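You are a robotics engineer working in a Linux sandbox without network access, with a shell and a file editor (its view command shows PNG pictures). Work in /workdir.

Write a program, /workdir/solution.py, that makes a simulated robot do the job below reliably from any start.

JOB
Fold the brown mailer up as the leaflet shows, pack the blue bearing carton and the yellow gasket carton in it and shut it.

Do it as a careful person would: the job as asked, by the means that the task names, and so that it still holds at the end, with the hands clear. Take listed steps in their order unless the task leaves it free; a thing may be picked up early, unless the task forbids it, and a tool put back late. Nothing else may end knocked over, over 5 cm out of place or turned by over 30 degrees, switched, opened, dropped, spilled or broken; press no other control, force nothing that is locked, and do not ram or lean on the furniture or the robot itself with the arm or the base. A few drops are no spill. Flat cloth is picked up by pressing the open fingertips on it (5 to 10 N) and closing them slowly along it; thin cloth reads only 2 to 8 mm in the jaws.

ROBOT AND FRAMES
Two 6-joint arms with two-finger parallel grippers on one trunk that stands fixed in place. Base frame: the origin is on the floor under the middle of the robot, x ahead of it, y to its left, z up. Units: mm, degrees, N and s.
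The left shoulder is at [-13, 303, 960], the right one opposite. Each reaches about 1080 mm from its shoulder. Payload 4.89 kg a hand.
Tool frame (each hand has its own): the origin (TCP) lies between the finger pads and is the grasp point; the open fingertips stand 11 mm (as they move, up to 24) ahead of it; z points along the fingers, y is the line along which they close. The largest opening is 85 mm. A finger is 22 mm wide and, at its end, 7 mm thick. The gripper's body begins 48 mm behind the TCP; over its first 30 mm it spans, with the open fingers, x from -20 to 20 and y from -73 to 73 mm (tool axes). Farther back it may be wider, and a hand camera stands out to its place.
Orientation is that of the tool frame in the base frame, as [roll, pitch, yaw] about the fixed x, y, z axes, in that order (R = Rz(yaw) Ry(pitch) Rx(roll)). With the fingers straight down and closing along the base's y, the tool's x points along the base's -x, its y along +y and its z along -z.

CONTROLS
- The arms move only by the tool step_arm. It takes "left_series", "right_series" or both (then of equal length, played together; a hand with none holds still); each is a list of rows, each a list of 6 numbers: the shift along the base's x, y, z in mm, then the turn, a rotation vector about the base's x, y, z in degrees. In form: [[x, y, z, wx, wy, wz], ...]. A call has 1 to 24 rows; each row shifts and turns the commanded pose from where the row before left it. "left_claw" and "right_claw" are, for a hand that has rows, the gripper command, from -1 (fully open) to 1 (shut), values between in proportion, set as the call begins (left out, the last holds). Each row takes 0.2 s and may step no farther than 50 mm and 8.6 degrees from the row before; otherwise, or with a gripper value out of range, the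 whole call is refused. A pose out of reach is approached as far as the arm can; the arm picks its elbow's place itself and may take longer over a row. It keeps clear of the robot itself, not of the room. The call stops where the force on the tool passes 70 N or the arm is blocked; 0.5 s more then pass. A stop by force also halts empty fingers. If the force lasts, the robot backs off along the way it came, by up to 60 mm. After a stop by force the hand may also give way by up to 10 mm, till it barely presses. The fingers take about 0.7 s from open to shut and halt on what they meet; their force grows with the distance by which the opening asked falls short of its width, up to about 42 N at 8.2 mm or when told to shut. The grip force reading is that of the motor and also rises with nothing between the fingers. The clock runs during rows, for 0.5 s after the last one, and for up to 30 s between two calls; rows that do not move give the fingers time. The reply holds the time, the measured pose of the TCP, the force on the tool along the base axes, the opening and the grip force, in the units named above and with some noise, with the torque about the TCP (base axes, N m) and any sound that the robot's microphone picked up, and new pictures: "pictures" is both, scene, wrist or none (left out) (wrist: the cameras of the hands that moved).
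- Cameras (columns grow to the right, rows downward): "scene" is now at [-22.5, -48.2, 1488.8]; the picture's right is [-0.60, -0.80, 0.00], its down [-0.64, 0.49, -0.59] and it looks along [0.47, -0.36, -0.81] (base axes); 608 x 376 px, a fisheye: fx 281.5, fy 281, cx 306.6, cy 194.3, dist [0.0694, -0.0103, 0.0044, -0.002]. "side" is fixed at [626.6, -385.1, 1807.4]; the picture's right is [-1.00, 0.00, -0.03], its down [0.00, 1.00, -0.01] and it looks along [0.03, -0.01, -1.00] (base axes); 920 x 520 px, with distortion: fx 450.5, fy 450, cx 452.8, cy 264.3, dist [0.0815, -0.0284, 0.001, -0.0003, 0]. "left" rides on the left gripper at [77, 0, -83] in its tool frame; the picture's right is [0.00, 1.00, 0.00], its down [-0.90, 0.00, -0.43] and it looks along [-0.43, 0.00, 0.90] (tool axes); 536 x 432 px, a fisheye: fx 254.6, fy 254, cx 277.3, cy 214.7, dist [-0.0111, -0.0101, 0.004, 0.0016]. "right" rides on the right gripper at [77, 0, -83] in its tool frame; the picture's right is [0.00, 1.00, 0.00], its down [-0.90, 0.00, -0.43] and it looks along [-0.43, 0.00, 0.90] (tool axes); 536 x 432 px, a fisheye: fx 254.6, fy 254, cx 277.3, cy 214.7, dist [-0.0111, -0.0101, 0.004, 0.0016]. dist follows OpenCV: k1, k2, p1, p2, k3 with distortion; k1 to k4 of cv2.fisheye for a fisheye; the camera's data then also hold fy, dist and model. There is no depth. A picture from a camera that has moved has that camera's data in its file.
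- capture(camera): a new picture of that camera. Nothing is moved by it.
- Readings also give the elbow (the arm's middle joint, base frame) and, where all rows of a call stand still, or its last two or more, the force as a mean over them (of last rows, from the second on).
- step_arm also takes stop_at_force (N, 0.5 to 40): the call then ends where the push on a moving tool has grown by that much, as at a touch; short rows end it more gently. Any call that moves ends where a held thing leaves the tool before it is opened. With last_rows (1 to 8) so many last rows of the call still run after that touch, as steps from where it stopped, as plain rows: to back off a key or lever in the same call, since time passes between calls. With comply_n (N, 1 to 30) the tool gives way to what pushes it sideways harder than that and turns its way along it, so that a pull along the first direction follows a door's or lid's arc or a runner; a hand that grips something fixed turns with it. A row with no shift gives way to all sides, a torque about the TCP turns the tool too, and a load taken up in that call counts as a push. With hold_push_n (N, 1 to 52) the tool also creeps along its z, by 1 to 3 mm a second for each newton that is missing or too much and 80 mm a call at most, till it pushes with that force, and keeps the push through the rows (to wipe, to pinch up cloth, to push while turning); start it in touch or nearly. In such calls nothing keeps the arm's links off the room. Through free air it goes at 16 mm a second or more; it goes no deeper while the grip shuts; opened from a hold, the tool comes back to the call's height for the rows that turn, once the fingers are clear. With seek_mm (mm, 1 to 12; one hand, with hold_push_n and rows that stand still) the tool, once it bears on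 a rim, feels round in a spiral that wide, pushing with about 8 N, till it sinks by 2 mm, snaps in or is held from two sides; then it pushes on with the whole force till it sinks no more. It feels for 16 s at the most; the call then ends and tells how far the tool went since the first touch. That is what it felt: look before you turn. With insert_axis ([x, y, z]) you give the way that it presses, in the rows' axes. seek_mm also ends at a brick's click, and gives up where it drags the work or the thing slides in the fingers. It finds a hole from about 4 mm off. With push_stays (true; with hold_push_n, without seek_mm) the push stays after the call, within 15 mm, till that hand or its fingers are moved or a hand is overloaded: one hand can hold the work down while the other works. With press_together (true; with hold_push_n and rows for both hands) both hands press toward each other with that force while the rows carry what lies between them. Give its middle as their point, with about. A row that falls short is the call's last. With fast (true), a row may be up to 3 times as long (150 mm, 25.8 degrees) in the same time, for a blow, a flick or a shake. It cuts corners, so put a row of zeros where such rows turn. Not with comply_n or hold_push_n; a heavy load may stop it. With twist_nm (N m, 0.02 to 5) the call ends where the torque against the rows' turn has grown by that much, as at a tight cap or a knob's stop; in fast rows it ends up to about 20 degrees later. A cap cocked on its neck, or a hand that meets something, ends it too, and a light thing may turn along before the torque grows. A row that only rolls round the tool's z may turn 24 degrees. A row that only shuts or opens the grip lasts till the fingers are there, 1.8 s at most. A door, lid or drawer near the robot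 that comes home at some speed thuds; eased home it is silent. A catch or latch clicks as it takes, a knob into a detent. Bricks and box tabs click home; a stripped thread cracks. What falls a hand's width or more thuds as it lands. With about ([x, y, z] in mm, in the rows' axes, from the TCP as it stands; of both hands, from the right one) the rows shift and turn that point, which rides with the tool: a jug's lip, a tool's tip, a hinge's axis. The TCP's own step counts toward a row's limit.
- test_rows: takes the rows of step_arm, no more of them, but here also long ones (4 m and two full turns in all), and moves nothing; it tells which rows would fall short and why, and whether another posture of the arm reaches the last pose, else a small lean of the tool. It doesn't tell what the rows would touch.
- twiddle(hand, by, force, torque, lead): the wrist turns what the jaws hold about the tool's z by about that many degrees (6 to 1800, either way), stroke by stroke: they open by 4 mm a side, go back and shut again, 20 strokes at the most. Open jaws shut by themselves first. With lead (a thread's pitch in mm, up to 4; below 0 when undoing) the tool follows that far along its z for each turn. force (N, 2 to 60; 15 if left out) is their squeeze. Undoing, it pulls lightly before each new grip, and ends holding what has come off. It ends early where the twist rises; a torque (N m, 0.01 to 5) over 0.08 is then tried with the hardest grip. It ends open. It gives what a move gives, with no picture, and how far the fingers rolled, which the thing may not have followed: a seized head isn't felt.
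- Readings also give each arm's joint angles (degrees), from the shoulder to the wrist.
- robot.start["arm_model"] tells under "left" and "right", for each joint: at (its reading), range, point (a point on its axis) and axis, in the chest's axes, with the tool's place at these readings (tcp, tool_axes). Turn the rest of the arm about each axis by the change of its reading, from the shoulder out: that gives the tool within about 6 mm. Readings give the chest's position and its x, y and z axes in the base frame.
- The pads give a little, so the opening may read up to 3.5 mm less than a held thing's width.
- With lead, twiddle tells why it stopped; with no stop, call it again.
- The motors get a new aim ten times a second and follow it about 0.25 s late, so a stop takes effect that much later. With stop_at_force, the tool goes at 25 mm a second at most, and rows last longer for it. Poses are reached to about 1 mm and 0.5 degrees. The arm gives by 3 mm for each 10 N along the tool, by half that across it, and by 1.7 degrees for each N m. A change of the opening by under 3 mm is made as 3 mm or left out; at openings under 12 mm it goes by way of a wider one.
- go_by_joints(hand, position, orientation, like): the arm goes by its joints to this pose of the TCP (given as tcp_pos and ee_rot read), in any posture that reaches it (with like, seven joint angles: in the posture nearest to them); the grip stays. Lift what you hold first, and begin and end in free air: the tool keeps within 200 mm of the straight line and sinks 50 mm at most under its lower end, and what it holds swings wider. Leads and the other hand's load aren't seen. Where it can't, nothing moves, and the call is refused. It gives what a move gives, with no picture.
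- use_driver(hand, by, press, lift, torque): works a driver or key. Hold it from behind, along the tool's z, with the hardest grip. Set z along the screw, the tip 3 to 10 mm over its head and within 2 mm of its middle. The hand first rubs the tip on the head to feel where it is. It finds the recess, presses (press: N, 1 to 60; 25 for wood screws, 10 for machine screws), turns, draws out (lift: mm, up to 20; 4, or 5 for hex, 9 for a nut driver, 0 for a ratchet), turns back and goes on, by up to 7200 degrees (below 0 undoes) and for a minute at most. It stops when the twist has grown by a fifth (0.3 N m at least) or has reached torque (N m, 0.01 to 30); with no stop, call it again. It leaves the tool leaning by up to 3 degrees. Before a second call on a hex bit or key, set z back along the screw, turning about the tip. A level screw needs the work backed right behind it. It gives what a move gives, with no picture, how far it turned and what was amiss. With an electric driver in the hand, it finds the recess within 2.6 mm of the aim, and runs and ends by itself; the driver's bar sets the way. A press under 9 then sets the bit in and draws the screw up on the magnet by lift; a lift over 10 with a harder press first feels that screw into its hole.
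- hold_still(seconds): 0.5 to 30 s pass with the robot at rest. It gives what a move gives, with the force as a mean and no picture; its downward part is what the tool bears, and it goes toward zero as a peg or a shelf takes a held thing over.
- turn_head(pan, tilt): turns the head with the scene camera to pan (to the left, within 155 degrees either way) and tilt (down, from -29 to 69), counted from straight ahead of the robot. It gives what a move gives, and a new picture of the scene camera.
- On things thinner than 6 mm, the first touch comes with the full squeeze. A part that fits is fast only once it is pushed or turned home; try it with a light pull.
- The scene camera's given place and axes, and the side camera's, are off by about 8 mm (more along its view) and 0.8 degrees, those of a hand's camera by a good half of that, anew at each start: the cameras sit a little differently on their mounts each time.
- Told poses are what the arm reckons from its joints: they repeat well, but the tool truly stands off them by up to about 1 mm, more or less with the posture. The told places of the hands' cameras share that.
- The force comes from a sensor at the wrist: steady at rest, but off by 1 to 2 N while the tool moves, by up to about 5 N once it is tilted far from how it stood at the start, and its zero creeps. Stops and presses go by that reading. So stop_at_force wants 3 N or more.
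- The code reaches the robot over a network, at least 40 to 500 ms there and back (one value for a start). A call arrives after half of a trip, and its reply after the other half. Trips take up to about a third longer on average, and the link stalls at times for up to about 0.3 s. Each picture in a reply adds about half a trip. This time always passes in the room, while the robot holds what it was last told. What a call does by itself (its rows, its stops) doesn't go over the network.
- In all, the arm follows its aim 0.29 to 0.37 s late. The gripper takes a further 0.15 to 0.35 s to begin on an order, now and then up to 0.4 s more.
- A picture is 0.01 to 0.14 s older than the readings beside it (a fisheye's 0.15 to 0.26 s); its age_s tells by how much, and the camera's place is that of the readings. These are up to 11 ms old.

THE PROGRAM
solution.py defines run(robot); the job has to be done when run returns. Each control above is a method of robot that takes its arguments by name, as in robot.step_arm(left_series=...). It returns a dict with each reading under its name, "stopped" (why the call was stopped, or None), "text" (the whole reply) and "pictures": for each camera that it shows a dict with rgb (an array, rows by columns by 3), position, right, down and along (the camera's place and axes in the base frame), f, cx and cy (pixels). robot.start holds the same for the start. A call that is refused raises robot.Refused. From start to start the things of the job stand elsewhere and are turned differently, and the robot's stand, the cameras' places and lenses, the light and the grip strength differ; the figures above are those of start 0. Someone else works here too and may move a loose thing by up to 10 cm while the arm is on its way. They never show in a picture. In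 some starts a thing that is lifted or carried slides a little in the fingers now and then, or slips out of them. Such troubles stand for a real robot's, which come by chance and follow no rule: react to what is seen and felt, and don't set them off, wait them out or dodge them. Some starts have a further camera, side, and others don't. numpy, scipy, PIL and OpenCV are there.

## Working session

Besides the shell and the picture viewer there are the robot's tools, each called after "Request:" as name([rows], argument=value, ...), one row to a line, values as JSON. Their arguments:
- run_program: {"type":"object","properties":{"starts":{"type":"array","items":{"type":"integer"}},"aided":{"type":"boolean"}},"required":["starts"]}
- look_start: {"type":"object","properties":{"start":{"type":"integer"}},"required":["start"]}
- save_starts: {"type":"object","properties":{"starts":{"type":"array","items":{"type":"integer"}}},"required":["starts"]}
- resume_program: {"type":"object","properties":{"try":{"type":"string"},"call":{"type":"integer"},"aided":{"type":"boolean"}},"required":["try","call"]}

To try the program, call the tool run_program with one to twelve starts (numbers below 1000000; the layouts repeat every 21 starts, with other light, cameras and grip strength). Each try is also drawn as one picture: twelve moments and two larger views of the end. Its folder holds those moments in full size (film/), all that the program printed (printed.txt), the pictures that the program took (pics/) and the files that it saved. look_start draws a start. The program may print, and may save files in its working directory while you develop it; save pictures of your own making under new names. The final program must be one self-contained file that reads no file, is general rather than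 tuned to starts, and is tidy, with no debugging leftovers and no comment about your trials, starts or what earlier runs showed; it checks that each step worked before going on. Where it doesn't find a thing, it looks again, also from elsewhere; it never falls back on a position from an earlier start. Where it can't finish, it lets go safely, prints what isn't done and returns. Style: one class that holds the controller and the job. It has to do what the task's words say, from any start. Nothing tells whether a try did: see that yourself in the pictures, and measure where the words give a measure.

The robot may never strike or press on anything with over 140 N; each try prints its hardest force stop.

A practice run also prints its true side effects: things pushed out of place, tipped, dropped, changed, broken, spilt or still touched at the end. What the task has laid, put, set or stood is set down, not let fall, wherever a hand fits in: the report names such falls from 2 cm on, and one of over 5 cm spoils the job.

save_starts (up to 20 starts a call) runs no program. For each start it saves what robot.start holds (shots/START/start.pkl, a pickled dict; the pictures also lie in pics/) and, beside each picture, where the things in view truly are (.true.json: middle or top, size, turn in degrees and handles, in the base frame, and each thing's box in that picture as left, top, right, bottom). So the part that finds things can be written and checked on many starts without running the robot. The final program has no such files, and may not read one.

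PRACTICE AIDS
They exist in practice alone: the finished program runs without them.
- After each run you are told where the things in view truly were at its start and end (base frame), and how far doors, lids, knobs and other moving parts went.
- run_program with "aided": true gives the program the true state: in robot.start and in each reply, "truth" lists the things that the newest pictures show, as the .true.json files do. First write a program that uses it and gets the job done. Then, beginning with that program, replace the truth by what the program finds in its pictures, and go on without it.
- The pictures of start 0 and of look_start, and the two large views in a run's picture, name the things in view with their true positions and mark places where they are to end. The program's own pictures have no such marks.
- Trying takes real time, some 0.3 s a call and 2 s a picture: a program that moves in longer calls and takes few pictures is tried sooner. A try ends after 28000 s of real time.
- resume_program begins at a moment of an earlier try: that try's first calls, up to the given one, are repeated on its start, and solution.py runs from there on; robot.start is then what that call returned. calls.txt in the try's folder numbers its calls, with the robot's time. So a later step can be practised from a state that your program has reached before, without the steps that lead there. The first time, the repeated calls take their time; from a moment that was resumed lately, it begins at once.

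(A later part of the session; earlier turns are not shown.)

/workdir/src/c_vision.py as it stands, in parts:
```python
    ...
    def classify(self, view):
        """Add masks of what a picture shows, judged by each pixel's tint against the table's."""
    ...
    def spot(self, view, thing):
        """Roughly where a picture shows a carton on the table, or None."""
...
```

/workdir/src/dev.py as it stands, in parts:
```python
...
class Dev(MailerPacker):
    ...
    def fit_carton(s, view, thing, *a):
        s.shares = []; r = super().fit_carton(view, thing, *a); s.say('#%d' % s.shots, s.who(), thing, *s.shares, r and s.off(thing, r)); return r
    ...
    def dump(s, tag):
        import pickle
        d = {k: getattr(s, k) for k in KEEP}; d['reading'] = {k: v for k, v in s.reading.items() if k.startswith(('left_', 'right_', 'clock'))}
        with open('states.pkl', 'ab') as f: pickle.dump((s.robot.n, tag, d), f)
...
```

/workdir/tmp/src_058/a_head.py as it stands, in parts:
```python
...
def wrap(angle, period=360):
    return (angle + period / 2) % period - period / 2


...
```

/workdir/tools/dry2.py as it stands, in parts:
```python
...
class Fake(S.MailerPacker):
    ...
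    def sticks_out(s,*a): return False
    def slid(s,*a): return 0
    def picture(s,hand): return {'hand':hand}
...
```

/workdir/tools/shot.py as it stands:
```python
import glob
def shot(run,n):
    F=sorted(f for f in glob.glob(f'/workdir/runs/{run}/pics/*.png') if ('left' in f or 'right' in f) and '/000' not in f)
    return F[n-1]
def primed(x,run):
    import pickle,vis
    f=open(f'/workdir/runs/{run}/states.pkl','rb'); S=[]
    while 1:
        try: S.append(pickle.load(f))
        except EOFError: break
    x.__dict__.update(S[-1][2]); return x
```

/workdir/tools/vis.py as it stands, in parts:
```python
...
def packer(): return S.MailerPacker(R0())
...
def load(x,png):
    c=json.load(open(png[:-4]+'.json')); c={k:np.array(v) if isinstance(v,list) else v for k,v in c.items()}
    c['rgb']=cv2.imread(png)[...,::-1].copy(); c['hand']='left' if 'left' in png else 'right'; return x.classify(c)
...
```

View /workdir/tmp/a.png

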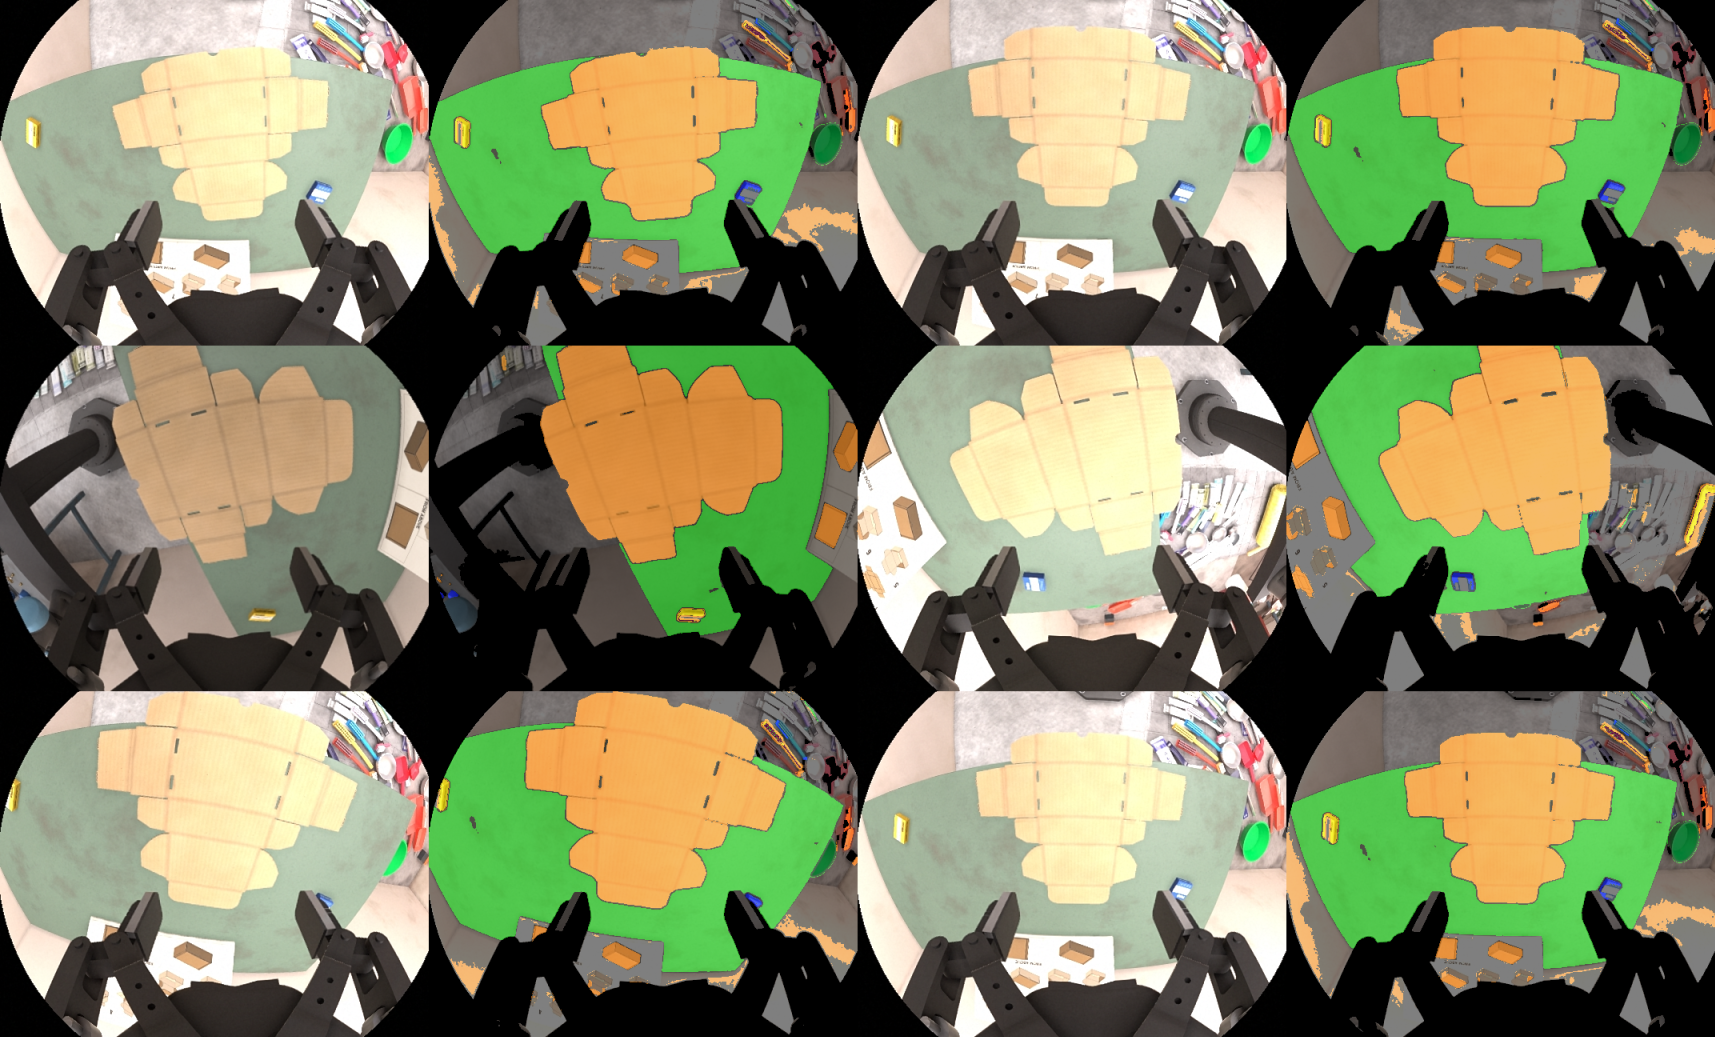

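```bash
cd /workdir && export PYTHONPATH=tools:$PYTHONPATH && cat > tmp/v9.py <<'E'
from vis import *
import shot,sys,re
from multiprocessing import Pool
GOALS=(0,95,185,205,225)
def job(run):
    F=sorted(f for f in glob.glob(f'/workdir/runs/{run}/pics/*.png') if ('left' in f or 'right' in f) and '/000' not in f)
    x=packer(); V=[load(x,f) for f in F]; base={h:np.median([np.median(v['rgb'][...,1][v['table']]) for v in V if v['hand']==h and v['table'].sum()>5000]) for h in('left','right')}
    C=[]
    for l in open(f'/workdir/runs/{run}/log.txt'):
        m=re.match(r'c\d+ #(\d+) (\w+) (blue|yellow) [\d. ]+\((\S+) (\S+) (\S+)\)',l)
        if m: C.append((int(m[1]),m[2],m[3],np.array([float(m[4]),float(m[5])]),float(m[6])))
    out=[]
    for goal in GOALS:
        y=shot.primed(packer(),run); y.green={}; y.light={}
        W=[y.classify({**v,'rgb':np.clip(v['rgb']*(goal/base[v['hand']] if goal else 1),0,255).astype(np.uint8)}) for v in V]
        for n,who,thing,p,yaw in C:
            w=W[n-1]; sp=y.spot(w,thing); k=y.fit_carton(w,thing,p,y.top+2.8*(who=='inspect'))
            e=np.hypot(k['x']-p[0],k['y']-p[1]) if k else 99; a=abs(S.wrap(k['yaw']-yaw,90 if thing=='blue' else 180)) if k else 99
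            out.append((run,goal,n,who,thing,99 if sp is None else np.linalg.norm(sp-p),e,a))
    return out
if __name__=='__main__':
    cv2.setNumThreads(1)
    runs=[d.split('/')[-1] for a in sys.argv[1:] for d in glob.glob(f'/workdir/runs/{a}')]
    R=sum(Pool(6).map(job,runs),[]); pickle.dump(R,open('/workdir/tmp/v9.pkl','wb'))
    for goal in GOALS:
        for thing in('blue','yellow'):
            print(goal,thing,*['%s n%d nospot%d bad%d'%(who,len(r),sum(q[5]>45 for q in r),sum(q[6]>5 or q[7]>5 for q in r)) for who in('find_carton','pick','inspect') for r in[[q for q in R if q[1]==goal and q[3]==who and q[4]==thing]]],sep=' | ')
E
nproc; time python3 tmp/v9.py '058_start10[0234579]' '058_start11*' '053_*'
```

```text
2
0 | blue | find_carton n38 nospot0 bad0 | pick n34 nospot0 bad0 | inspect n36 nospot0 bad0
0 | yellow | find_carton n25 nospot0 bad0 | pick n21 nospot0 bad0 | inspect n17 nospot0 bad0
95 | blue | find_carton n38 nospot0 bad0 | pick n34 nospot0 bad0 | inspect n36 nospot0 bad0
95 | yellow | find_carton n25 nospot0 bad0 | pick n21 nospot0 bad0 | inspect n17 nospot0 bad0
185 | blue | find_carton n38 nospot0 bad0 | pick n34 nospot0 bad0 | inspect n36 nospot0 bad0
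185 | yellow | find_carton n25 nospot0 bad0 | pick n21 nospot0 bad0 | inspect n17 nospot0 bad0
205 | blue | find_carton n38 nospot0 bad0 | pick n34 nospot0 bad0 | inspect n36 nospot0 bad0
205 | yellow | find_carton n25 nospot0 bad0 | pick n21 nospot0 bad0 | inspect n17 nospot0 bad0
225 | blue | find_carton n38 nospot2 bad4 | pick n34 nospot0 bad0 | inspect n36 nospot0 bad0
225 | yellow | find_carton n25 nospot2 bad0 | pick n21 nospot0 bad0 | inspect n17 nospot0 bad0
real	2m52.336s
user	5m29.702s
sys	0m7.643s
```

```bash
cd /workdir && export PYTHONPATH=tools:$PYTHONPATH && sed -i 's/    def slid(s,\*a): return 0/    def slid(s,*a): return 0\n    def bare(s,*a): return True/' tools/dry2.py && (Q=1 UPTO=raise_front timeout 500 python3 tools/dry2.py 0 1 17 14:693 2>&1 | cut -c1-330 | tail -12); rm -rf tmp/src_059 && cp -r src tmp/src_059
```

```text
0 edge 588 t117 l err0 jump14 gap174 margin31 r err0 jump14 gap166 margin16 ['pick blue lean0 w52', 'drag 24/24 230mm']
1 edge 628 t146 l err0 jump14 gap241 margin29 r err0 jump14 gap160 margin16 ['pick blue lean0 w52', 'drag 0/0 153mm', 'drag -130/-148 1mm', 'drag -18/-18 54mm']
17 edge 592 t114 l err0 jump15 gap288 margin29 r err0 jump14 gap134 margin13 ['pick blue lean0 w52', 'drag 17/17 222mm']
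14 edge 693 t161 l err0 jump16 gap93 margin29 r err0 jump13 gap191 margin20 ['pick blue lean0 w52', 'drag 0/0 67mm', 'drag -124/-137 0mm', 'drag 0/-14 0mm', 'drag 0/0 75mm', 'drag -14/-14 0mm']
```

Request:
run_program(starts=[101,106,221,274,218,258,235,283,249,210,224,245], aided=true)

```text
start 101: the program ran to its end; ended at 766 s after 335 calls; force stops 0; side effects: none; picture: runs/064_start101/film.png
truly, at the start (base frame, mm): brown mailer middle [734.0, -297.0, 741.0], turned -107.0 degrees; blue bearing carton middle [871.0, 95.0, 749.0], turned -140.0 degrees; brown mailer inside top [738.0, -298.0, 743.0], turned -107.0 degrees; yellow gasket carton middle [705.0, -637.0, 750.0], turned -29.0 degrees; brown mailer right front ear middle [617.0, -380.0, 741.0], turned to -0.0 degrees (shut 90.0, open 0.0); brown mailer right inner wall middle [676.0, -482.0, 741.0], turned to 0.0 degrees (shut 90.0, open 0.0); brown mailer right wall top middle [687.0, -449.0, 741.0], turned to 0.0 degrees (shut 90.0, open 0.0); brown mailer right outer wall middle [697.0, -416.0, 741.0], turned to -0.0 degrees (shut 90.0, open 0.0); brown mailer front wall middle [651.0, -270.0, 741.0], turned to 0.0 degrees (shut 90.0, open 0.0); brown mailer left front ear middle [686.0, -161.0, 741.0], turned to -0.0 degrees (shut 90.0, open 0.0); brown mailer right back ear middle [783.0, -432.0, 741.0], turned to 0.0 degrees (shut 90.0, open 0.0); brown mailer left inner wall middle [792.0, -111.0, 741.0], turned to 0.0 degrees (shut 90.0, open 0.0); brown mailer left wall top middle [782.0, -144.0, 741.0], turned to 0.0 degrees (shut 90.0, open 0.0); brown mailer left outer wall middle [772.0, -177.0, 741.0], turned to -0.0 degrees (shut 90.0, open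 0.0); brown mailer back wall middle [819.0, -323.0, 741.0], turned to -0.0 degrees (shut 90.0, open 0.0); brown mailer right lid wing middle [870.0, -449.0, 741.0], turned to 0.0 degrees (shut 90.0, open 0.0)
truly, at the end (base frame, mm): brown mailer middle [683.0, -130.0, 741.0], turned -89.0 degrees; blue bearing carton middle [680.0, -170.0, 752.0], turned -89.0 degrees; brown mailer inside top [687.0, -130.0, 743.0], turned -89.0 degrees; yellow gasket carton middle [681.0, -108.0, 753.0], turned 2.0 degrees; brown mailer right wall top middle [685.0, -220.0, 805.0], turned to 87.3 degrees (shut 90.0, open 0.0); brown mailer right front ear middle [653.0, -221.0, 772.0], turned to 89.5 degrees (shut 90.0, open 0.0); brown mailer right outer wall middle [685.0, -223.0, 773.0], turned to 89.6 degrees (shut 90.0, open 0.0); brown mailer right inner wall middle [685.0, -216.0, 774.0], turned to 92.0 degrees (shut 90.0, open 0.0); brown mailer right lid wing middle [685.0, -212.0, 779.0], turned to 90.0 degrees (shut 90.0, open 0.0); brown mailer right back ear middle [716.0, -219.0, 771.0], turned to 89.5 degrees (shut 90.0, open 0.0)
truly, parts that move: brown mailer right front ear turns from 90 (shut) to 0 (open) degrees: -0 at the start, -0 to 171.7 on the way, 89.5 at the end; brown mailer right inner wall turns from 90 (shut) to 0 (open) degrees: 0 at the start, 0 to 111 on the way, 92 at the end; brown mailer right wall top turns from 90 (shut) to 0 (open) degrees: 0 at the start, 0 to 98.7 on the way, 87.3 at the end; brown mailer right outer wall turns from 90 (shut) to 0 (open) degrees: -0 at the start, -0 to 90.5 on the way, 89.6 at the end; brown mailer front wall turns from 90 (shut) to 0 (open) degrees: 0 at the start, 0 to 99.2 on the way, 89.3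 at the end; brown mailer left front ear turns from 90 (shut) to 0 (open) degrees: -0 at the start, -0 to 170.1 on the way, 89.5 at the end; brown mailer right back ear turns from 90 (shut) to 0 (open) degrees: 0 at the start, -77.6 to 159.5 on the way, 89.5 at the end; brown mailer left inner wall turns from 90 (shut) to 0 (open) degrees: 0 at the start, 0 to 110.9 on the way, 93.3 at the end
The mailer is folded, packed and shut.

start 106: the program ran to its end; ended at 790 s after 375 calls; force stops 0; side effects: none; picture: runs/064_start106/film.png
truly, at the start (base frame, mm): brown mailer middle [882.0, -307.0, 741.0], turned 58.0 degrees; blue bearing carton middle [838.0, 38.0, 749.0], turned 49.0 degrees; brown mailer inside top [878.0, -305.0, 743.0], turned 58.0 degrees; yellow gasket carton middle [952.0, -576.0, 750.0], turned 9.0 degrees; brown mailer tuck flap middle [664.0, -169.0, 741.0], turned to -0.0 degrees (shut 90.0, open 0.0); brown mailer right lid wing middle [790.0, -124.0, 741.0], turned to 0.0 degrees (shut 90.0, open 0.0); brown mailer left lid wing middle [678.0, -302.0, 741.0], turned to 0.0 degrees (shut 90.0, open 0.0); brown mailer lid middle [734.0, -214.0, 741.0], turned to -0.0 degrees (shut 90.0, open 0.0); brown mailer left back ear middle [747.0, -358.0, 741.0], turned to 0.0 degrees (shut 90.0, open 0.0); brown mailer left inner wall middle [778.0, -471.0, 741.0], turned to 0.0 degrees (shut 90.0, open 0.0); brown mailer right back ear middle [870.0, -163.0, 741.0], turned to 0.0 degrees (shut 90.0, open 0.0); brown mailer left wall top middle [796.0, -442.0, 741.0], turned to 0.0 degrees (shut 90.0, open 0.0); brown mailer back wall middle [807.0, -260.0, 741.0], turned to -0.0 degrees (shut 90.0, open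 0.0); brown mailer left outer wall middle [815.0, -412.0, 741.0], turned to -0.0 degrees (shut 90.0, open 0.0)
truly, at the end (base frame, mm): brown mailer middle [735.0, -130.0, 741.0], turned -89.0 degrees; blue bearing carton middle [731.0, -176.0, 752.0], turned 89.0 degrees; brown mailer inside top [739.0, -130.0, 743.0], turned -89.0 degrees; yellow gasket carton middle [732.0, -108.0, 753.0], turned 1.0 degrees; brown mailer right wall top middle [736.0, -220.0, 805.0], turned to 88.3 degrees (shut 90.0, open 0.0); brown mailer right front ear middle [704.0, -221.0, 772.0], turned to 89.5 degrees (shut 90.0, open 0.0); brown mailer right outer wall middle [736.0, -224.0, 773.0], turned to 89.6 degrees (shut 90.0, open 0.0); brown mailer right inner wall middle [736.0, -217.0, 774.0], turned to 91.0 degrees (shut 90.0, open 0.0); brown mailer right lid wing middle [737.0, -212.0, 779.0], turned to 90.4 degrees (shut 90.0, open 0.0); brown mailer right back ear middle [767.0, -220.0, 771.0], turned to 89.5 degrees (shut 90.0, open 0.0)
truly, parts that move: brown mailer tuck flap turns from 90 (shut) to 0 (open) degrees: -0 at the start, -3.7 to 116.7 on the way, 88.2 at the end; brown mailer right lid wing turns from 90 (shut) to 0 (open) degrees: 0 at the start, 0 to 166.4 on the way, 90.4 at the end; brown mailer left lid wing turns from 90 (shut) to 0 (open) degrees: 0 at the start, 0 to 172 on the way, 91.3 at the end; brown mailer lid turns from 90 (shut) to 0 (open) degrees: -0 at the start, -23 to 91.3 on the way, 91.3 at the end; brown mailer left back ear turns from 90 (shut) to 0 (open) degrees: 0 at the start, -76.9 to 161.4 on the way, 89.5 at the end; brown mailer left inner wall turns from 90 (shut) to 0 (open) degrees: 0 at the start, 0 to 104.1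 on the way, 92.2 at the end; brown mailer right back ear turns from 90 (shut) to 0 (open) degrees: 0 at the start, -76.9 to 160.7 on the way, 89.5 at the end; brown mailer left wall top turns from 90 (shut) to 0 (open) degrees: 0 at the start, 0 to 99 on the way, 87.1 at the end
The mailer is folded, packed and shut.

start 221: the program ran to its end; ended at 748 s after 335 calls; force stops 0; side effects: none; picture: runs/064_start221/film.png
truly, at the start (base frame, mm): brown mailer middle [706.0, -251.0, 741.0], turned -102.0 degrees; blue bearing carton middle [880.0, 47.0, 749.0], turned 112.0 degrees; brown mailer inside top [710.0, -252.0, 743.0], turned -102.0 degrees; yellow gasket carton middle [812.0, -524.0, 750.0], turned 160.0 degrees; brown mailer right inner wall middle [667.0, -441.0, 741.0], turned to 0.0 degrees (shut 90.0, open 0.0); brown mailer right front ear middle [598.0, -346.0, 741.0], turned to -0.0 degrees (shut 90.0, open 0.0); brown mailer right wall top middle [674.0, -408.0, 741.0], turned to 0.0 degrees (shut 90.0, open 0.0); brown mailer right outer wall middle [681.0, -373.0, 741.0], turned to -0.0 degrees (shut 90.0, open 0.0); brown mailer front wall middle [620.0, -233.0, 741.0], turned to 0.0 degrees (shut 90.0, open 0.0); brown mailer right back ear middle [768.0, -381.0, 741.0], turned to 0.0 degrees (shut 90.0, open 0.0)
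truly, at the end (base frame, mm): brown mailer middle [685.0, -128.0, 741.0], turned -87.0 degrees; blue bearing carton middle [683.0, -168.0, 752.0], turned -178.0 degrees; brown mailer inside top [689.0, -128.0, 743.0], turned -87.0 degrees; yellow gasket carton middle [683.0, -106.0, 753.0], turned -176.0 degrees; brown mailer right wall top middle [689.0, -218.0, 805.0], turned to 87.5 degrees (shut 90.0, open 0.0); brown mailer right front ear middle [657.0, -219.0, 772.0], turned to 89.5 degrees (shut 90.0, open 0.0); brown mailer right outer wall middle [689.0, -221.0, 773.0], turned to 89.6 degrees (shut 90.0, open 0.0); brown mailer right inner wall middle [689.0, -214.0, 774.0], turned to 91.8 degrees (shut 90.0, open 0.0); brown mailer right lid wing middle [689.0, -209.0, 779.0], turned to 90.7 degrees (shut 90.0, open 0.0)
truly, parts that move: brown mailer right inner wall turns from 90 (shut) to 0 (open) degrees: 0 at the start, 0 to 110.2 on the way, 91.8 at the end; brown mailer right front ear turns from 90 (shut) to 0 (open) degrees: -0 at the start, -0 to 171.5 on the way, 89.5 at the end; brown mailer right wall top turns from 90 (shut) to 0 (open) degrees: 0 at the start, 0 to 98.8 on the way, 87.5 at the end; brown mailer right outer wall turns from 90 (shut) to 0 (open) degrees: -0 at the start, -0 to 90.5 on the way, 89.6 at the end; brown mailer front wall turns from 90 (shut) to 0 (open) degrees: 0 at the start, 0 to 99.4 on the way, 89.3 at the end; brown mailer right back ear turns from 90 (shut) to 0 (open) degrees: 0 at the start, -77.2 to 159.9 on the way, 89.5 at the end; brown mailer left inner wall turns from 90 (shut) to 0 (open) degrees: 0 at the start, 0 to 110.8 on the way, 92.9 at the end; brown mailer left wall top turns from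 90 (shut) to 0 (open) degrees: 0 at the start, 0 to 98.9 on the way, 86.4 at the end
The mailer is folded, packed and shut.

start 274: the program ran to its end; ended at 794 s after 386 calls; force stops 0; side effects: none; picture: runs/064_start274/film.png
truly, at the start (base frame, mm): brown mailer middle [882.0, -307.0, 741.0], turned 58.0 degrees; blue bearing carton middle [838.0, 37.0, 749.0], turned 49.0 degrees; brown mailer inside top [878.0, -305.0, 743.0], turned 58.0 degrees; yellow gasket carton middle [952.0, -576.0, 750.0], turned 9.0 degrees; brown mailer left inner wall middle [778.0, -471.0, 741.0], turned to 0.0 degrees (shut 90.0, open 0.0); brown mailer left back ear middle [747.0, -358.0, 741.0], turned to 0.0 degrees (shut 90.0, open 0.0); brown mailer left wall top middle [796.0, -442.0, 741.0], turned to 0.0 degrees (shut 90.0, open 0.0); brown mailer left lid wing middle [678.0, -303.0, 741.0], turned to 0.0 degrees (shut 90.0, open 0.0); brown mailer left outer wall middle [815.0, -413.0, 741.0], turned to -0.0 degrees (shut 90.0, open 0.0); brown mailer left front ear middle [893.0, -451.0, 741.0], turned to -0.0 degrees (shut 90.0, open 0.0); brown mailer back wall middle [807.0, -260.0, 741.0], turned to -0.0 degrees (shut 90.0, open 0.0); brown mailer lid middle [734.0, -214.0, 741.0], turned to -0.0 degrees (shut 90.0, open 0.0); brown mailer tuck flap middle [664.0, -170.0, 741.0], turned to -0.0 degrees (shut 90.0, open 0.0); brown mailer front wall middle [956.0, -354.0, 741.0], turned to 0.0 degrees (shut 90.0, open 0.0)
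truly, at the end (base frame, mm): brown mailer middle [733.0, -137.0, 741.0], turned -90.0 degrees; blue bearing carton middle [728.0, -181.0, 752.0], turned 89.0 degrees; brown mailer inside top [737.0, -137.0, 743.0], turned -90.0 degrees; yellow gasket carton middle [730.0, -114.0, 753.0], turned 0.0 degrees; brown mailer right wall top middle [732.0, -227.0, 805.0], turned to 87.4 degrees (shut 90.0, open 0.0); brown mailer right front ear middle [701.0, -226.0, 772.0], turned to 89.5 degrees (shut 90.0, open 0.0); brown mailer right outer wall middle [732.0, -230.0, 773.0], turned to 89.6 degrees (shut 90.0, open 0.0); brown mailer right inner wall middle [732.0, -223.0, 774.0], turned to 91.9 degrees (shut 90.0, open 0.0); brown mailer right lid wing middle [733.0, -219.0, 779.0], turned to 89.1 degrees (shut 90.0, open 0.0); brown mailer right back ear middle [763.0, -227.0, 771.0], turned to 89.5 degrees (shut 90.0, open 0.0)
truly, parts that move: brown mailer left inner wall turns from 90 (shut) to 0 (open) degrees: 0 at the start, 0 to 111.7 on the way, 94.3 at the end; brown mailer left back ear turns from 90 (shut) to 0 (open) degrees: 0 at the start, -77.5 to 160.3 on the way, 89.5 at the end; brown mailer left wall top turns from 90 (shut) to 0 (open) degrees: 0 at the start, 0 to 98.9 on the way, 85 at the end; brown mailer left lid wing turns from 90 (shut) to 0 (open) degrees: 0 at the start, 0 to 172 on the way, 90.8 at the end; brown mailer left outer wall turns from 90 (shut) to 0 (open) degrees: -0 at the start, -0 to 90.5 on the way, 89.6 at the end; brown mailer left front ear turns from 90 (shut) to 0 (open) degrees: -0 at the start, -0 to 170.8 on the way, 89.5 at the end; brown mailer back wall turns from 90 (shut) to 0 (open) degrees: -0 at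 the start, -0.1 to 162.1 on the way, 91.1 at the end; brown mailer lid turns from 90 (shut) to 0 (open) degrees: -0 at the start, -23.4 to 91.3 on the way, 91.3 at the end
The mailer is folded, packed and shut.

start 218: the program ran to its end; ended at 807 s after 350 calls; force stops 0; side effects: none; picture: runs/064_start218/film.png
truly, at the start (base frame, mm): brown mailer middle [751.0, -302.0, 741.0], turned -106.0 degrees; blue bearing carton middle [672.0, 2.0, 749.0], turned 16.0 degrees; brown mailer inside top [755.0, -304.0, 743.0], turned -106.0 degrees; yellow gasket carton middle [783.0, -611.0, 750.0], turned 66.0 degrees; brown mailer right front ear middle [636.0, -389.0, 741.0], turned to -0.0 degrees (shut 90.0, open 0.0); brown mailer right inner wall middle [697.0, -489.0, 741.0], turned to 0.0 degrees (shut 90.0, open 0.0); brown mailer right wall top middle [707.0, -456.0, 741.0], turned to 0.0 degrees (shut 90.0, open 0.0); brown mailer right outer wall middle [716.0, -423.0, 741.0], turned to -0.0 degrees (shut 90.0, open 0.0); brown mailer front wall middle [666.0, -278.0, 741.0], turned to 0.0 degrees (shut 90.0, open 0.0); brown mailer right back ear middle [802.0, -437.0, 741.0], turned to 0.0 degrees (shut 90.0, open 0.0); brown mailer left front ear middle [699.0, -168.0, 741.0], turned to -0.0 degrees (shut 90.0, open 0.0); brown mailer back wall middle [836.0, -327.0, 741.0], turned to -0.0 degrees (shut 90.0, open 0.0); brown mailer right lid wing middle [890.0, -452.0, 741.0], turned to 0.0 degrees (shut 90.0, open 0.0); brown mailer left inner wall middle [804.0, -116.0, 741.0], turned to 0.0 degrees (shut 90.0, open 0.0); brown mailer left wall top middle [795.0, -149.0, 741.0], turned to 0.0 degrees (shut 90.0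, open 0.0); brown mailer left outer wall middle [785.0, -182.0, 741.0], turned to -0.0 degrees (shut 90.0, open 0.0)
truly, at the end (base frame, mm): brown mailer middle [682.0, -128.0, 741.0], turned -90.0 degrees; blue bearing carton middle [674.0, -169.0, 752.0], turned 90.0 degrees; brown mailer inside top [686.0, -128.0, 743.0], turned -90.0 degrees; yellow gasket carton middle [679.0, -108.0, 753.0], turned -1.0 degrees; brown mailer right wall top middle [682.0, -218.0, 805.0], turned to 88.9 degrees (shut 90.0, open 0.0); brown mailer right front ear middle [650.0, -219.0, 772.0], turned to 89.5 degrees (shut 90.0, open 0.0); brown mailer right outer wall middle [682.0, -222.0, 773.0], turned to 89.6 degrees (shut 90.0, open 0.0); brown mailer right inner wall middle [682.0, -215.0, 774.0], turned to 90.4 degrees (shut 90.0, open 0.0); brown mailer right lid wing middle [683.0, -209.0, 779.0], turned to 92.9 degrees (shut 90.0, open 0.0); brown mailer right back ear middle [713.0, -218.0, 771.0], turned to 89.5 degrees (shut 90.0, open 0.0)
truly, parts that move: brown mailer right front ear turns from 90 (shut) to 0 (open) degrees: -0 at the start, -0 to 172 on the way, 89.5 at the end; brown mailer right inner wall turns from 90 (shut) to 0 (open) degrees: 0 at the start, 0 to 107.6 on the way, 90.4 at the end; brown mailer right wall top turns from 90 (shut) to 0 (open) degrees: 0 at the start, 0 to 99 on the way, 88.9 at the end; brown mailer right outer wall turns from 90 (shut) to 0 (open) degrees: -0 at the start, -1.9 to 90.5 on the way, 89.6 at the end; brown mailer front wall turns from 90 (shut) to 0 (open) degrees: 0 at the start, 0 to 98.5 on the way, 89.3 at the end; brown mailer right back ear turns from 90 (shut) to 0 (open) degrees: 0 at the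 start, -74.7 to 156 on the way, 89.5 at the end; brown mailer left front ear turns from 90 (shut) to 0 (open) degrees: -0 at the start, -0 to 170.8 on the way, 89.5 at the end; brown mailer back wall turns from 90 (shut) to 0 (open) degrees: -0 at the start, -0 to 161.2 on the way, 91.1 at the end
The mailer is folded, packed and shut.

start 258: the program ran to its end; ended at 807 s after 359 calls; force stops 0; side effects: none; picture: runs/064_start258/film.png
truly, at the start (base frame, mm): brown mailer middle [832.0, -298.0, 741.0], turned -165.0 degrees; blue bearing carton middle [830.0, 0.0, 749.0], turned -102.0 degrees; brown mailer inside top [833.0, -302.0, 743.0], turned -165.0 degrees; yellow gasket carton middle [682.0, -467.0, 750.0], turned 108.0 degrees; brown mailer right inner wall middle [645.0, -350.0, 741.0], turned to 0.0 degrees (shut 90.0, open 0.0); brown mailer right wall top middle [678.0, -341.0, 741.0], turned to 0.0 degrees (shut 90.0, open 0.0); brown mailer right outer wall middle [712.0, -331.0, 741.0], turned to -0.0 degrees (shut 90.0, open 0.0); brown mailer right back ear middle [744.0, -412.0, 741.0], turned to 0.0 degrees (shut 90.0, open 0.0); brown mailer right front ear middle [698.0, -245.0, 741.0], turned to -0.0 degrees (shut 90.0, open 0.0); brown mailer right lid wing middle [777.0, -495.0, 741.0], turned to 0.0 degrees (shut 90.0, open 0.0)
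truly, at the end (base frame, mm): brown mailer middle [679.0, -127.0, 741.0], turned -89.0 degrees; blue bearing carton middle [677.0, -171.0, 752.0], turned -90.0 degrees; brown mailer inside top [683.0, -127.0, 743.0], turned -89.0 degrees; yellow gasket carton middle [677.0, -104.0, 753.0], turned -179.0 degrees; brown mailer right wall top middle [680.0, -218.0, 805.0], turned to 88.8 degrees (shut 90.0, open 0.0); brown mailer right front ear middle [648.0, -218.0, 772.0], turned to 89.5 degrees (shut 90.0, open 0.0); brown mailer right outer wall middle [680.0, -221.0, 773.0], turned to 89.6 degrees (shut 90.0, open 0.0); brown mailer right inner wall middle [680.0, -214.0, 774.0], turned to 90.5 degrees (shut 90.0, open 0.0); brown mailer right lid wing middle [681.0, -209.0, 779.0], turned to 91.5 degrees (shut 90.0, open 0.0); brown mailer right back ear middle [711.0, -217.0, 771.0], turned to 89.5 degrees (shut 90.0, open 0.0)
truly, parts that move: brown mailer right inner wall turns from 90 (shut) to 0 (open) degrees: 0 at the start, 0 to 107.9 on the way, 90.5 at the end; brown mailer right wall top turns from 90 (shut) to 0 (open) degrees: 0 at the start, 0 to 98.9 on the way, 88.8 at the end; brown mailer right outer wall turns from 90 (shut) to 0 (open) degrees: -0 at the start, -0 to 90.5 on the way, 89.6 at the end; brown mailer right back ear turns from 90 (shut) to 0 (open) degrees: 0 at the start, -76.5 to 159.3 on the way, 89.5 at the end; brown mailer right front ear turns from 90 (shut) to 0 (open) degrees: -0 at the start, -0 to 170.1 on the way, 89.5 at the end; brown mailer right lid wing turns from 90 (shut) to 0 (open) degrees: 0 at the start, 0 to 167.7 on the way, 91.5 at the end; brown mailer front wall turns from 90 (shut) to 0 (open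) degrees: 0 at the start, 0 to 99.3 on the way, 89.3 at the end; brown mailer lid turns from 90 (shut) to 0 (open) degrees: -0 at the start, -22.6 to 91.3 on the way, 91.3 at the end
The mailer is folded, packed and shut.

start 235: the program ran to its end; ended at 696 s after 326 calls; force stops 0; side effects: none; picture: runs/064_start235/film.png
truly, at the start (base frame, mm): brown mailer middle [789.0, -264.0, 741.0], turned -86.0 degrees; blue bearing carton middle [809.0, 65.0, 749.0], turned 123.0 degrees; brown mailer inside top [793.0, -263.0, 743.0], turned -86.0 degrees; yellow gasket carton middle [760.0, -614.0, 750.0], turned 70.0 degrees; brown mailer right front ear middle [710.0, -384.0, 741.0], turned to -0.0 degrees (shut 90.0, open 0.0); brown mailer right inner wall middle [801.0, -457.0, 741.0], turned to 0.0 degrees (shut 90.0, open 0.0); brown mailer right wall top middle [799.0, -423.0, 741.0], turned to 0.0 degrees (shut 90.0, open 0.0); brown mailer right outer wall middle [797.0, -388.0, 741.0], turned to -0.0 degrees (shut 90.0, open 0.0); brown mailer front wall middle [701.0, -269.0, 741.0], turned to 0.0 degrees (shut 90.0, open 0.0); brown mailer left inner wall middle [777.0, -70.0, 741.0], turned to 0.0 degrees (shut 90.0, open 0.0); brown mailer left front ear middle [695.0, -154.0, 741.0], turned to -0.0 degrees (shut 90.0, open 0.0); brown mailer left wall top middle [779.0, -104.0, 741.0], turned to 0.0 degrees (shut 90.0, open 0.0); brown mailer right back ear middle [883.0, -373.0, 741.0], turned to 0.0 degrees (shut 90.0, open 0.0); brown mailer left outer wall middle [781.0, -139.0, 741.0], turned to -0.0 degrees (shut 90.0, open 0.0)
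truly, at the end (base frame, mm): brown mailer middle [731.0, -131.0, 741.0], turned -90.0 degrees; blue bearing carton middle [722.0, -171.0, 752.0], turned 179.0 degrees; brown mailer inside top [735.0, -131.0, 743.0], turned -90.0 degrees; yellow gasket carton middle [726.0, -109.0, 753.0], turned 0.0 degrees; brown mailer right wall top middle [731.0, -221.0, 805.0], turned to 87.0 degrees (shut 90.0, open 0.0); brown mailer right front ear middle [699.0, -221.0, 772.0], turned to 89.5 degrees (shut 90.0, open 0.0); brown mailer right outer wall middle [731.0, -224.0, 773.0], turned to 89.6 degrees (shut 90.0, open 0.0); brown mailer right inner wall middle [731.0, -217.0, 774.0], turned to 92.3 degrees (shut 90.0, open 0.0); brown mailer right lid wing middle [732.0, -212.0, 779.0], turned to 92.4 degrees (shut 90.0, open 0.0); brown mailer right back ear middle [762.0, -221.0, 771.0], turned to 89.5 degrees (shut 90.0, open 0.0)
truly, parts that move: brown mailer right front ear turns from 90 (shut) to 0 (open) degrees: -0 at the start, -0 to 171.9 on the way, 89.5 at the end; brown mailer right inner wall turns from 90 (shut) to 0 (open) degrees: 0 at the start, 0 to 109.7 on the way, 92.3 at the end; brown mailer right wall top turns from 90 (shut) to 0 (open) degrees: 0 at the start, 0 to 98.8 on the way, 87 at the end; brown mailer right outer wall turns from 90 (shut) to 0 (open) degrees: -0 at the start, -0 to 90.5 on the way, 89.6 at the end; brown mailer front wall turns from 90 (shut) to 0 (open) degrees: 0 at the start, 0 to 99.3 on the way, 89.3 at the end; brown mailer left inner wall turns from 90 (shut) to 0 (open) degrees: 0 at the start, 0 to 107.1 on the way, 91.8 at the end; brown mailer left front ear turns from 90 (shut) to 0 (open) degrees: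 -0 at the start, -0 to 171.4 on the way, 89.5 at the end; brown mailer left wall top turns from 90 (shut) to 0 (open) degrees: 0 at the start, 0 to 99.1 on the way, 87.5 at the end
The mailer is folded, packed and shut.

start 283: the program ran to its end; ended at 759 s after 356 calls; force stops 0; side effects: none; picture: runs/064_start283/film.png
truly, at the start (base frame, mm): brown mailer middle [819.0, -237.0, 741.0], turned 103.0 degrees; blue bearing carton middle [683.0, -85.0, 749.0], turned -41.0 degrees; brown mailer inside top [815.0, -238.0, 743.0], turned 103.0 degrees; yellow gasket carton middle [807.0, -676.0, 750.0], turned 127.0 degrees; brown mailer right inner wall middle [777.0, -47.0, 741.0], turned to 0.0 degrees (shut 90.0, open 0.0); brown mailer right wall top middle [784.0, -81.0, 741.0], turned to 0.0 degrees (shut 90.0, open 0.0); brown mailer right back ear middle [709.0, -144.0, 741.0], turned to 0.0 degrees (shut 90.0, open 0.0); brown mailer right lid wing middle [626.0, -172.0, 741.0], turned to 0.0 degrees (shut 90.0, open 0.0); brown mailer right outer wall middle [792.0, -115.0, 741.0], turned to -0.0 degrees (shut 90.0, open 0.0); brown mailer right front ear middle [879.0, -106.0, 741.0], turned to -0.0 degrees (shut 90.0, open 0.0); brown mailer back wall middle [733.0, -256.0, 741.0], turned to -0.0 degrees (shut 90.0, open 0.0); brown mailer lid middle [649.0, -275.0, 741.0], turned to -0.0 degrees (shut 90.0, open 0.0); brown mailer tuck flap middle [568.0, -293.0, 741.0], turned to -0.0 degrees (shut 90.0, open 0.0); brown mailer front wall middle [905.0, -217.0, 741.0], turned to 0.0 degrees (shut 90.0, open 0.0)
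truly, at the end (base frame, mm): brown mailer middle [683.0, -126.0, 741.0], turned -89.0 degrees; blue bearing carton middle [678.0, -169.0, 752.0], turned 0.0 degrees; brown mailer inside top [687.0, -126.0, 743.0], turned -89.0 degrees; yellow gasket carton middle [680.0, -101.0, 753.0], turned -179.0 degrees; brown mailer right wall top middle [685.0, -216.0, 805.0], turned to 88.8 degrees (shut 90.0, open 0.0); brown mailer right front ear middle [653.0, -216.0, 772.0], turned to 89.5 degrees (shut 90.0, open 0.0); brown mailer right outer wall middle [685.0, -219.0, 773.0], turned to 89.6 degrees (shut 90.0, open 0.0); brown mailer right inner wall middle [685.0, -212.0, 774.0], turned to 90.6 degrees (shut 90.0, open 0.0); brown mailer right lid wing middle [686.0, -207.0, 779.0], turned to 91.2 degrees (shut 90.0, open 0.0)
truly, parts that move: brown mailer right inner wall turns from 90 (shut) to 0 (open) degrees: 0 at the start, 0 to 107.8 on the way, 90.6 at the end; brown mailer right wall top turns from 90 (shut) to 0 (open) degrees: 0 at the start, 0 to 99 on the way, 88.8 at the end; brown mailer right back ear turns from 90 (shut) to 0 (open) degrees: 0 at the start, -77.8 to 158.9 on the way, 89.5 at the end; brown mailer right lid wing turns from 90 (shut) to 0 (open) degrees: 0 at the start, 0 to 167.3 on the way, 91.2 at the end; brown mailer right outer wall turns from 90 (shut) to 0 (open) degrees: -0 at the start, -0 to 90.5 on the way, 89.6 at the end; brown mailer right front ear turns from 90 (shut) to 0 (open) degrees: -0 at the start, -0 to 172 on the way, 89.5 at the end; brown mailer back wall turns from 90 (shut) to 0 (open) degrees: -0 at the start, -0 to 162.1 on the way, 91 at the end; brown mailer lid turns from 90 (shut) to 0 (open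) degrees: -0 at the start, -23.8 to 91.4 on the way, 91.4 at the end
The mailer is folded, packed and shut.

start 249: the program ran to its end; ended at 854 s after 356 calls; force stops 0; side effects: none; picture: runs/064_start249/film.png
truly, at the start (base frame, mm): brown mailer middle [867.0, -258.0, 741.0], turned 52.0 degrees; blue bearing carton middle [736.0, 40.0, 749.0], turned 32.0 degrees; brown mailer inside top [864.0, -256.0, 743.0], turned 52.0 degrees; yellow gasket carton middle [696.0, -512.0, 750.0], turned -150.0 degrees; brown mailer tuck flap middle [663.0, -102.0, 741.0], turned to -0.0 degrees (shut 90.0, open 0.0); brown mailer left lid wing middle [664.0, -235.0, 741.0], turned to 0.0 degrees (shut 90.0, open 0.0); brown mailer left inner wall middle [749.0, -412.0, 741.0], turned to 0.0 degrees (shut 90.0, open 0.0); brown mailer left back ear middle [728.0, -297.0, 741.0], turned to 0.0 degrees (shut 90.0, open 0.0); brown mailer left wall top middle [770.0, -385.0, 741.0], turned to 0.0 degrees (shut 90.0, open 0.0); brown mailer left outer wall middle [791.0, -357.0, 741.0], turned to -0.0 degrees (shut 90.0, open 0.0); brown mailer lid middle [729.0, -152.0, 741.0], turned to -0.0 degrees (shut 90.0, open 0.0); brown mailer right lid wing middle [792.0, -68.0, 741.0], turned to 0.0 degrees (shut 90.0, open 0.0); brown mailer back wall middle [797.0, -204.0, 741.0], turned to -0.0 degrees (shut 90.0, open 0.0); brown mailer left front ear middle [866.0, -402.0, 741.0], turned to -0.0 degrees (shut 90.0, open 0.0); brown mailer right back ear middle [868.0, -114.0, 741.0], turned to 0.0 degrees (shut 90.0, open 0.0)
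truly, at the end (base frame, mm): brown mailer middle [682.0, -127.0, 741.0], turned -89.0 degrees; blue bearing carton middle [679.0, -167.0, 752.0], turned 91.0 degrees; brown mailer inside top [686.0, -127.0, 743.0], turned -89.0 degrees; yellow gasket carton middle [680.0, -106.0, 753.0], turned -180.0 degrees; brown mailer right wall top middle [684.0, -217.0, 805.0], turned to 88.7 degrees (shut 90.0, open 0.0); brown mailer right front ear middle [652.0, -218.0, 772.0], turned to 89.5 degrees (shut 90.0, open 0.0); brown mailer right outer wall middle [684.0, -220.0, 773.0], turned to 89.6 degrees (shut 90.0, open 0.0); brown mailer right inner wall middle [684.0, -213.0, 774.0], turned to 90.7 degrees (shut 90.0, open 0.0); brown mailer right lid wing middle [685.0, -208.0, 779.0], turned to 93.2 degrees (shut 90.0, open 0.0)
truly, parts that move: brown mailer tuck flap turns from 90 (shut) to 0 (open) degrees: -0 at the start, -3.6 to 114.8 on the way, 88.3 at the end; brown mailer left lid wing turns from 90 (shut) to 0 (open) degrees: 0 at the start, 0 to 172 on the way, 91.7 at the end; brown mailer left inner wall turns from 90 (shut) to 0 (open) degrees: 0 at the start, 0 to 110.1 on the way, 92.6 at the end; brown mailer left back ear turns from 90 (shut) to 0 (open) degrees: 0 at the start, -77.8 to 162.4 on the way, 89.5 at the end; brown mailer left wall top turns from 90 (shut) to 0 (open) degrees: 0 at the start, 0 to 99 on the way, 86.8 at the end; brown mailer left outer wall turns from 90 (shut) to 0 (open) degrees: -0 at the start, -0 to 90.5 on the way, 89.6 at the end; brown mailer lid turns from 90 (shut) to 0 (open) degrees: -0 at the start, -23.3 to 91.3 on the way, 91.3 at the end; brown mailer right lid wing turns from 90 (shut) to 0 (open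) degrees: 0 at the start, 0 to 168.8 on the way, 93.2 at the end
The mailer is folded, packed and shut.

start 210: the program ran to its end; ended at 700 s after 343 calls; force stops 0; side effects: none; picture: runs/064_start210/film.png
truly, at the start (base frame, mm): brown mailer middle [770.0, -326.0, 741.0], turned -114.0 degrees; blue bearing carton middle [706.0, -69.0, 749.0], turned -15.0 degrees; brown mailer inside top [774.0, -327.0, 743.0], turned -114.0 degrees; yellow gasket carton middle [729.0, -735.0, 750.0], turned -49.0 degrees; brown mailer left front ear middle [737.0, -185.0, 741.0], turned to -0.0 degrees (shut 90.0, open 0.0); brown mailer front wall middle [690.0, -290.0, 741.0], turned to 0.0 degrees (shut 90.0, open 0.0); brown mailer left wall top middle [835.0, -179.0, 741.0], turned to 0.0 degrees (shut 90.0, open 0.0); brown mailer left inner wall middle [849.0, -148.0, 741.0], turned to 0.0 degrees (shut 90.0, open 0.0); brown mailer left outer wall middle [821.0, -211.0, 741.0], turned to -0.0 degrees (shut 90.0, open 0.0); brown mailer right front ear middle [645.0, -396.0, 741.0], turned to -0.0 degrees (shut 90.0, open 0.0)
truly, at the end (base frame, mm): brown mailer middle [681.0, -163.0, 741.0], turned -90.0 degrees; blue bearing carton middle [677.0, -208.0, 752.0], turned -1.0 degrees; brown mailer inside top [685.0, -163.0, 743.0], turned -90.0 degrees; yellow gasket carton middle [679.0, -140.0, 753.0], turned 1.0 degrees; brown mailer right wall top middle [682.0, -253.0, 805.0], turned to 87.7 degrees (shut 90.0, open 0.0); brown mailer right front ear middle [650.0, -253.0, 772.0], turned to 89.5 degrees (shut 90.0, open 0.0); brown mailer right outer wall middle [682.0, -256.0, 773.0], turned to 89.6 degrees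 (shut 90.0, open 0.0); brown mailer right inner wall middle [682.0, -249.0, 774.0], turned to 91.6 degrees (shut 90.0, open 0.0); brown mailer right lid wing middle [683.0, -245.0, 779.0], turned to 89.8 degrees (shut 90.0, open 0.0); brown mailer right back ear middle [712.0, -253.0, 771.0], turned to 89.5 degrees (shut 90.0, open 0.0)
truly, parts that move: brown mailer left front ear turns from 90 (shut) to 0 (open) degrees: -0 at the start, -0 to 170.8 on the way, 89.5 at the end; brown mailer front wall turns from 90 (shut) to 0 (open) degrees: 0 at the start, 0 to 99.5 on the way, 89.3 at the end; brown mailer left wall top turns from 90 (shut) to 0 (open) degrees: 0 at the start, 0 to 98.9 on the way, 87.5 at the end; brown mailer left inner wall turns from 90 (shut) to 0 (open) degrees: 0 at the start, 0 to 108.1 on the way, 91.8 at the end; brown mailer left outer wall turns from 90 (shut) to 0 (open) degrees: -0 at the start, -0 to 90.5 on the way, 89.6 at the end; brown mailer right front ear turns from 90 (shut) to 0 (open) degrees: -0 at the start, -0 to 171.9 on the way, 89.5 at the end; brown mailer right inner wall turns from 90 (shut) to 0 (open) degrees: 0 at the start, 0 to 107.3 on the way, 91.6 at the end; brown mailer right wall top turns from 90 (shut) to 0 (open) degrees: 0 at the start, 0 to 98.9 on the way, 87.7 at the end
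The mailer is folded, packed and shut.

start 224: the program ran to its end; ended at 794 s after 379 calls; force stops 0; side effects: none; picture: runs/064_start224/film.png
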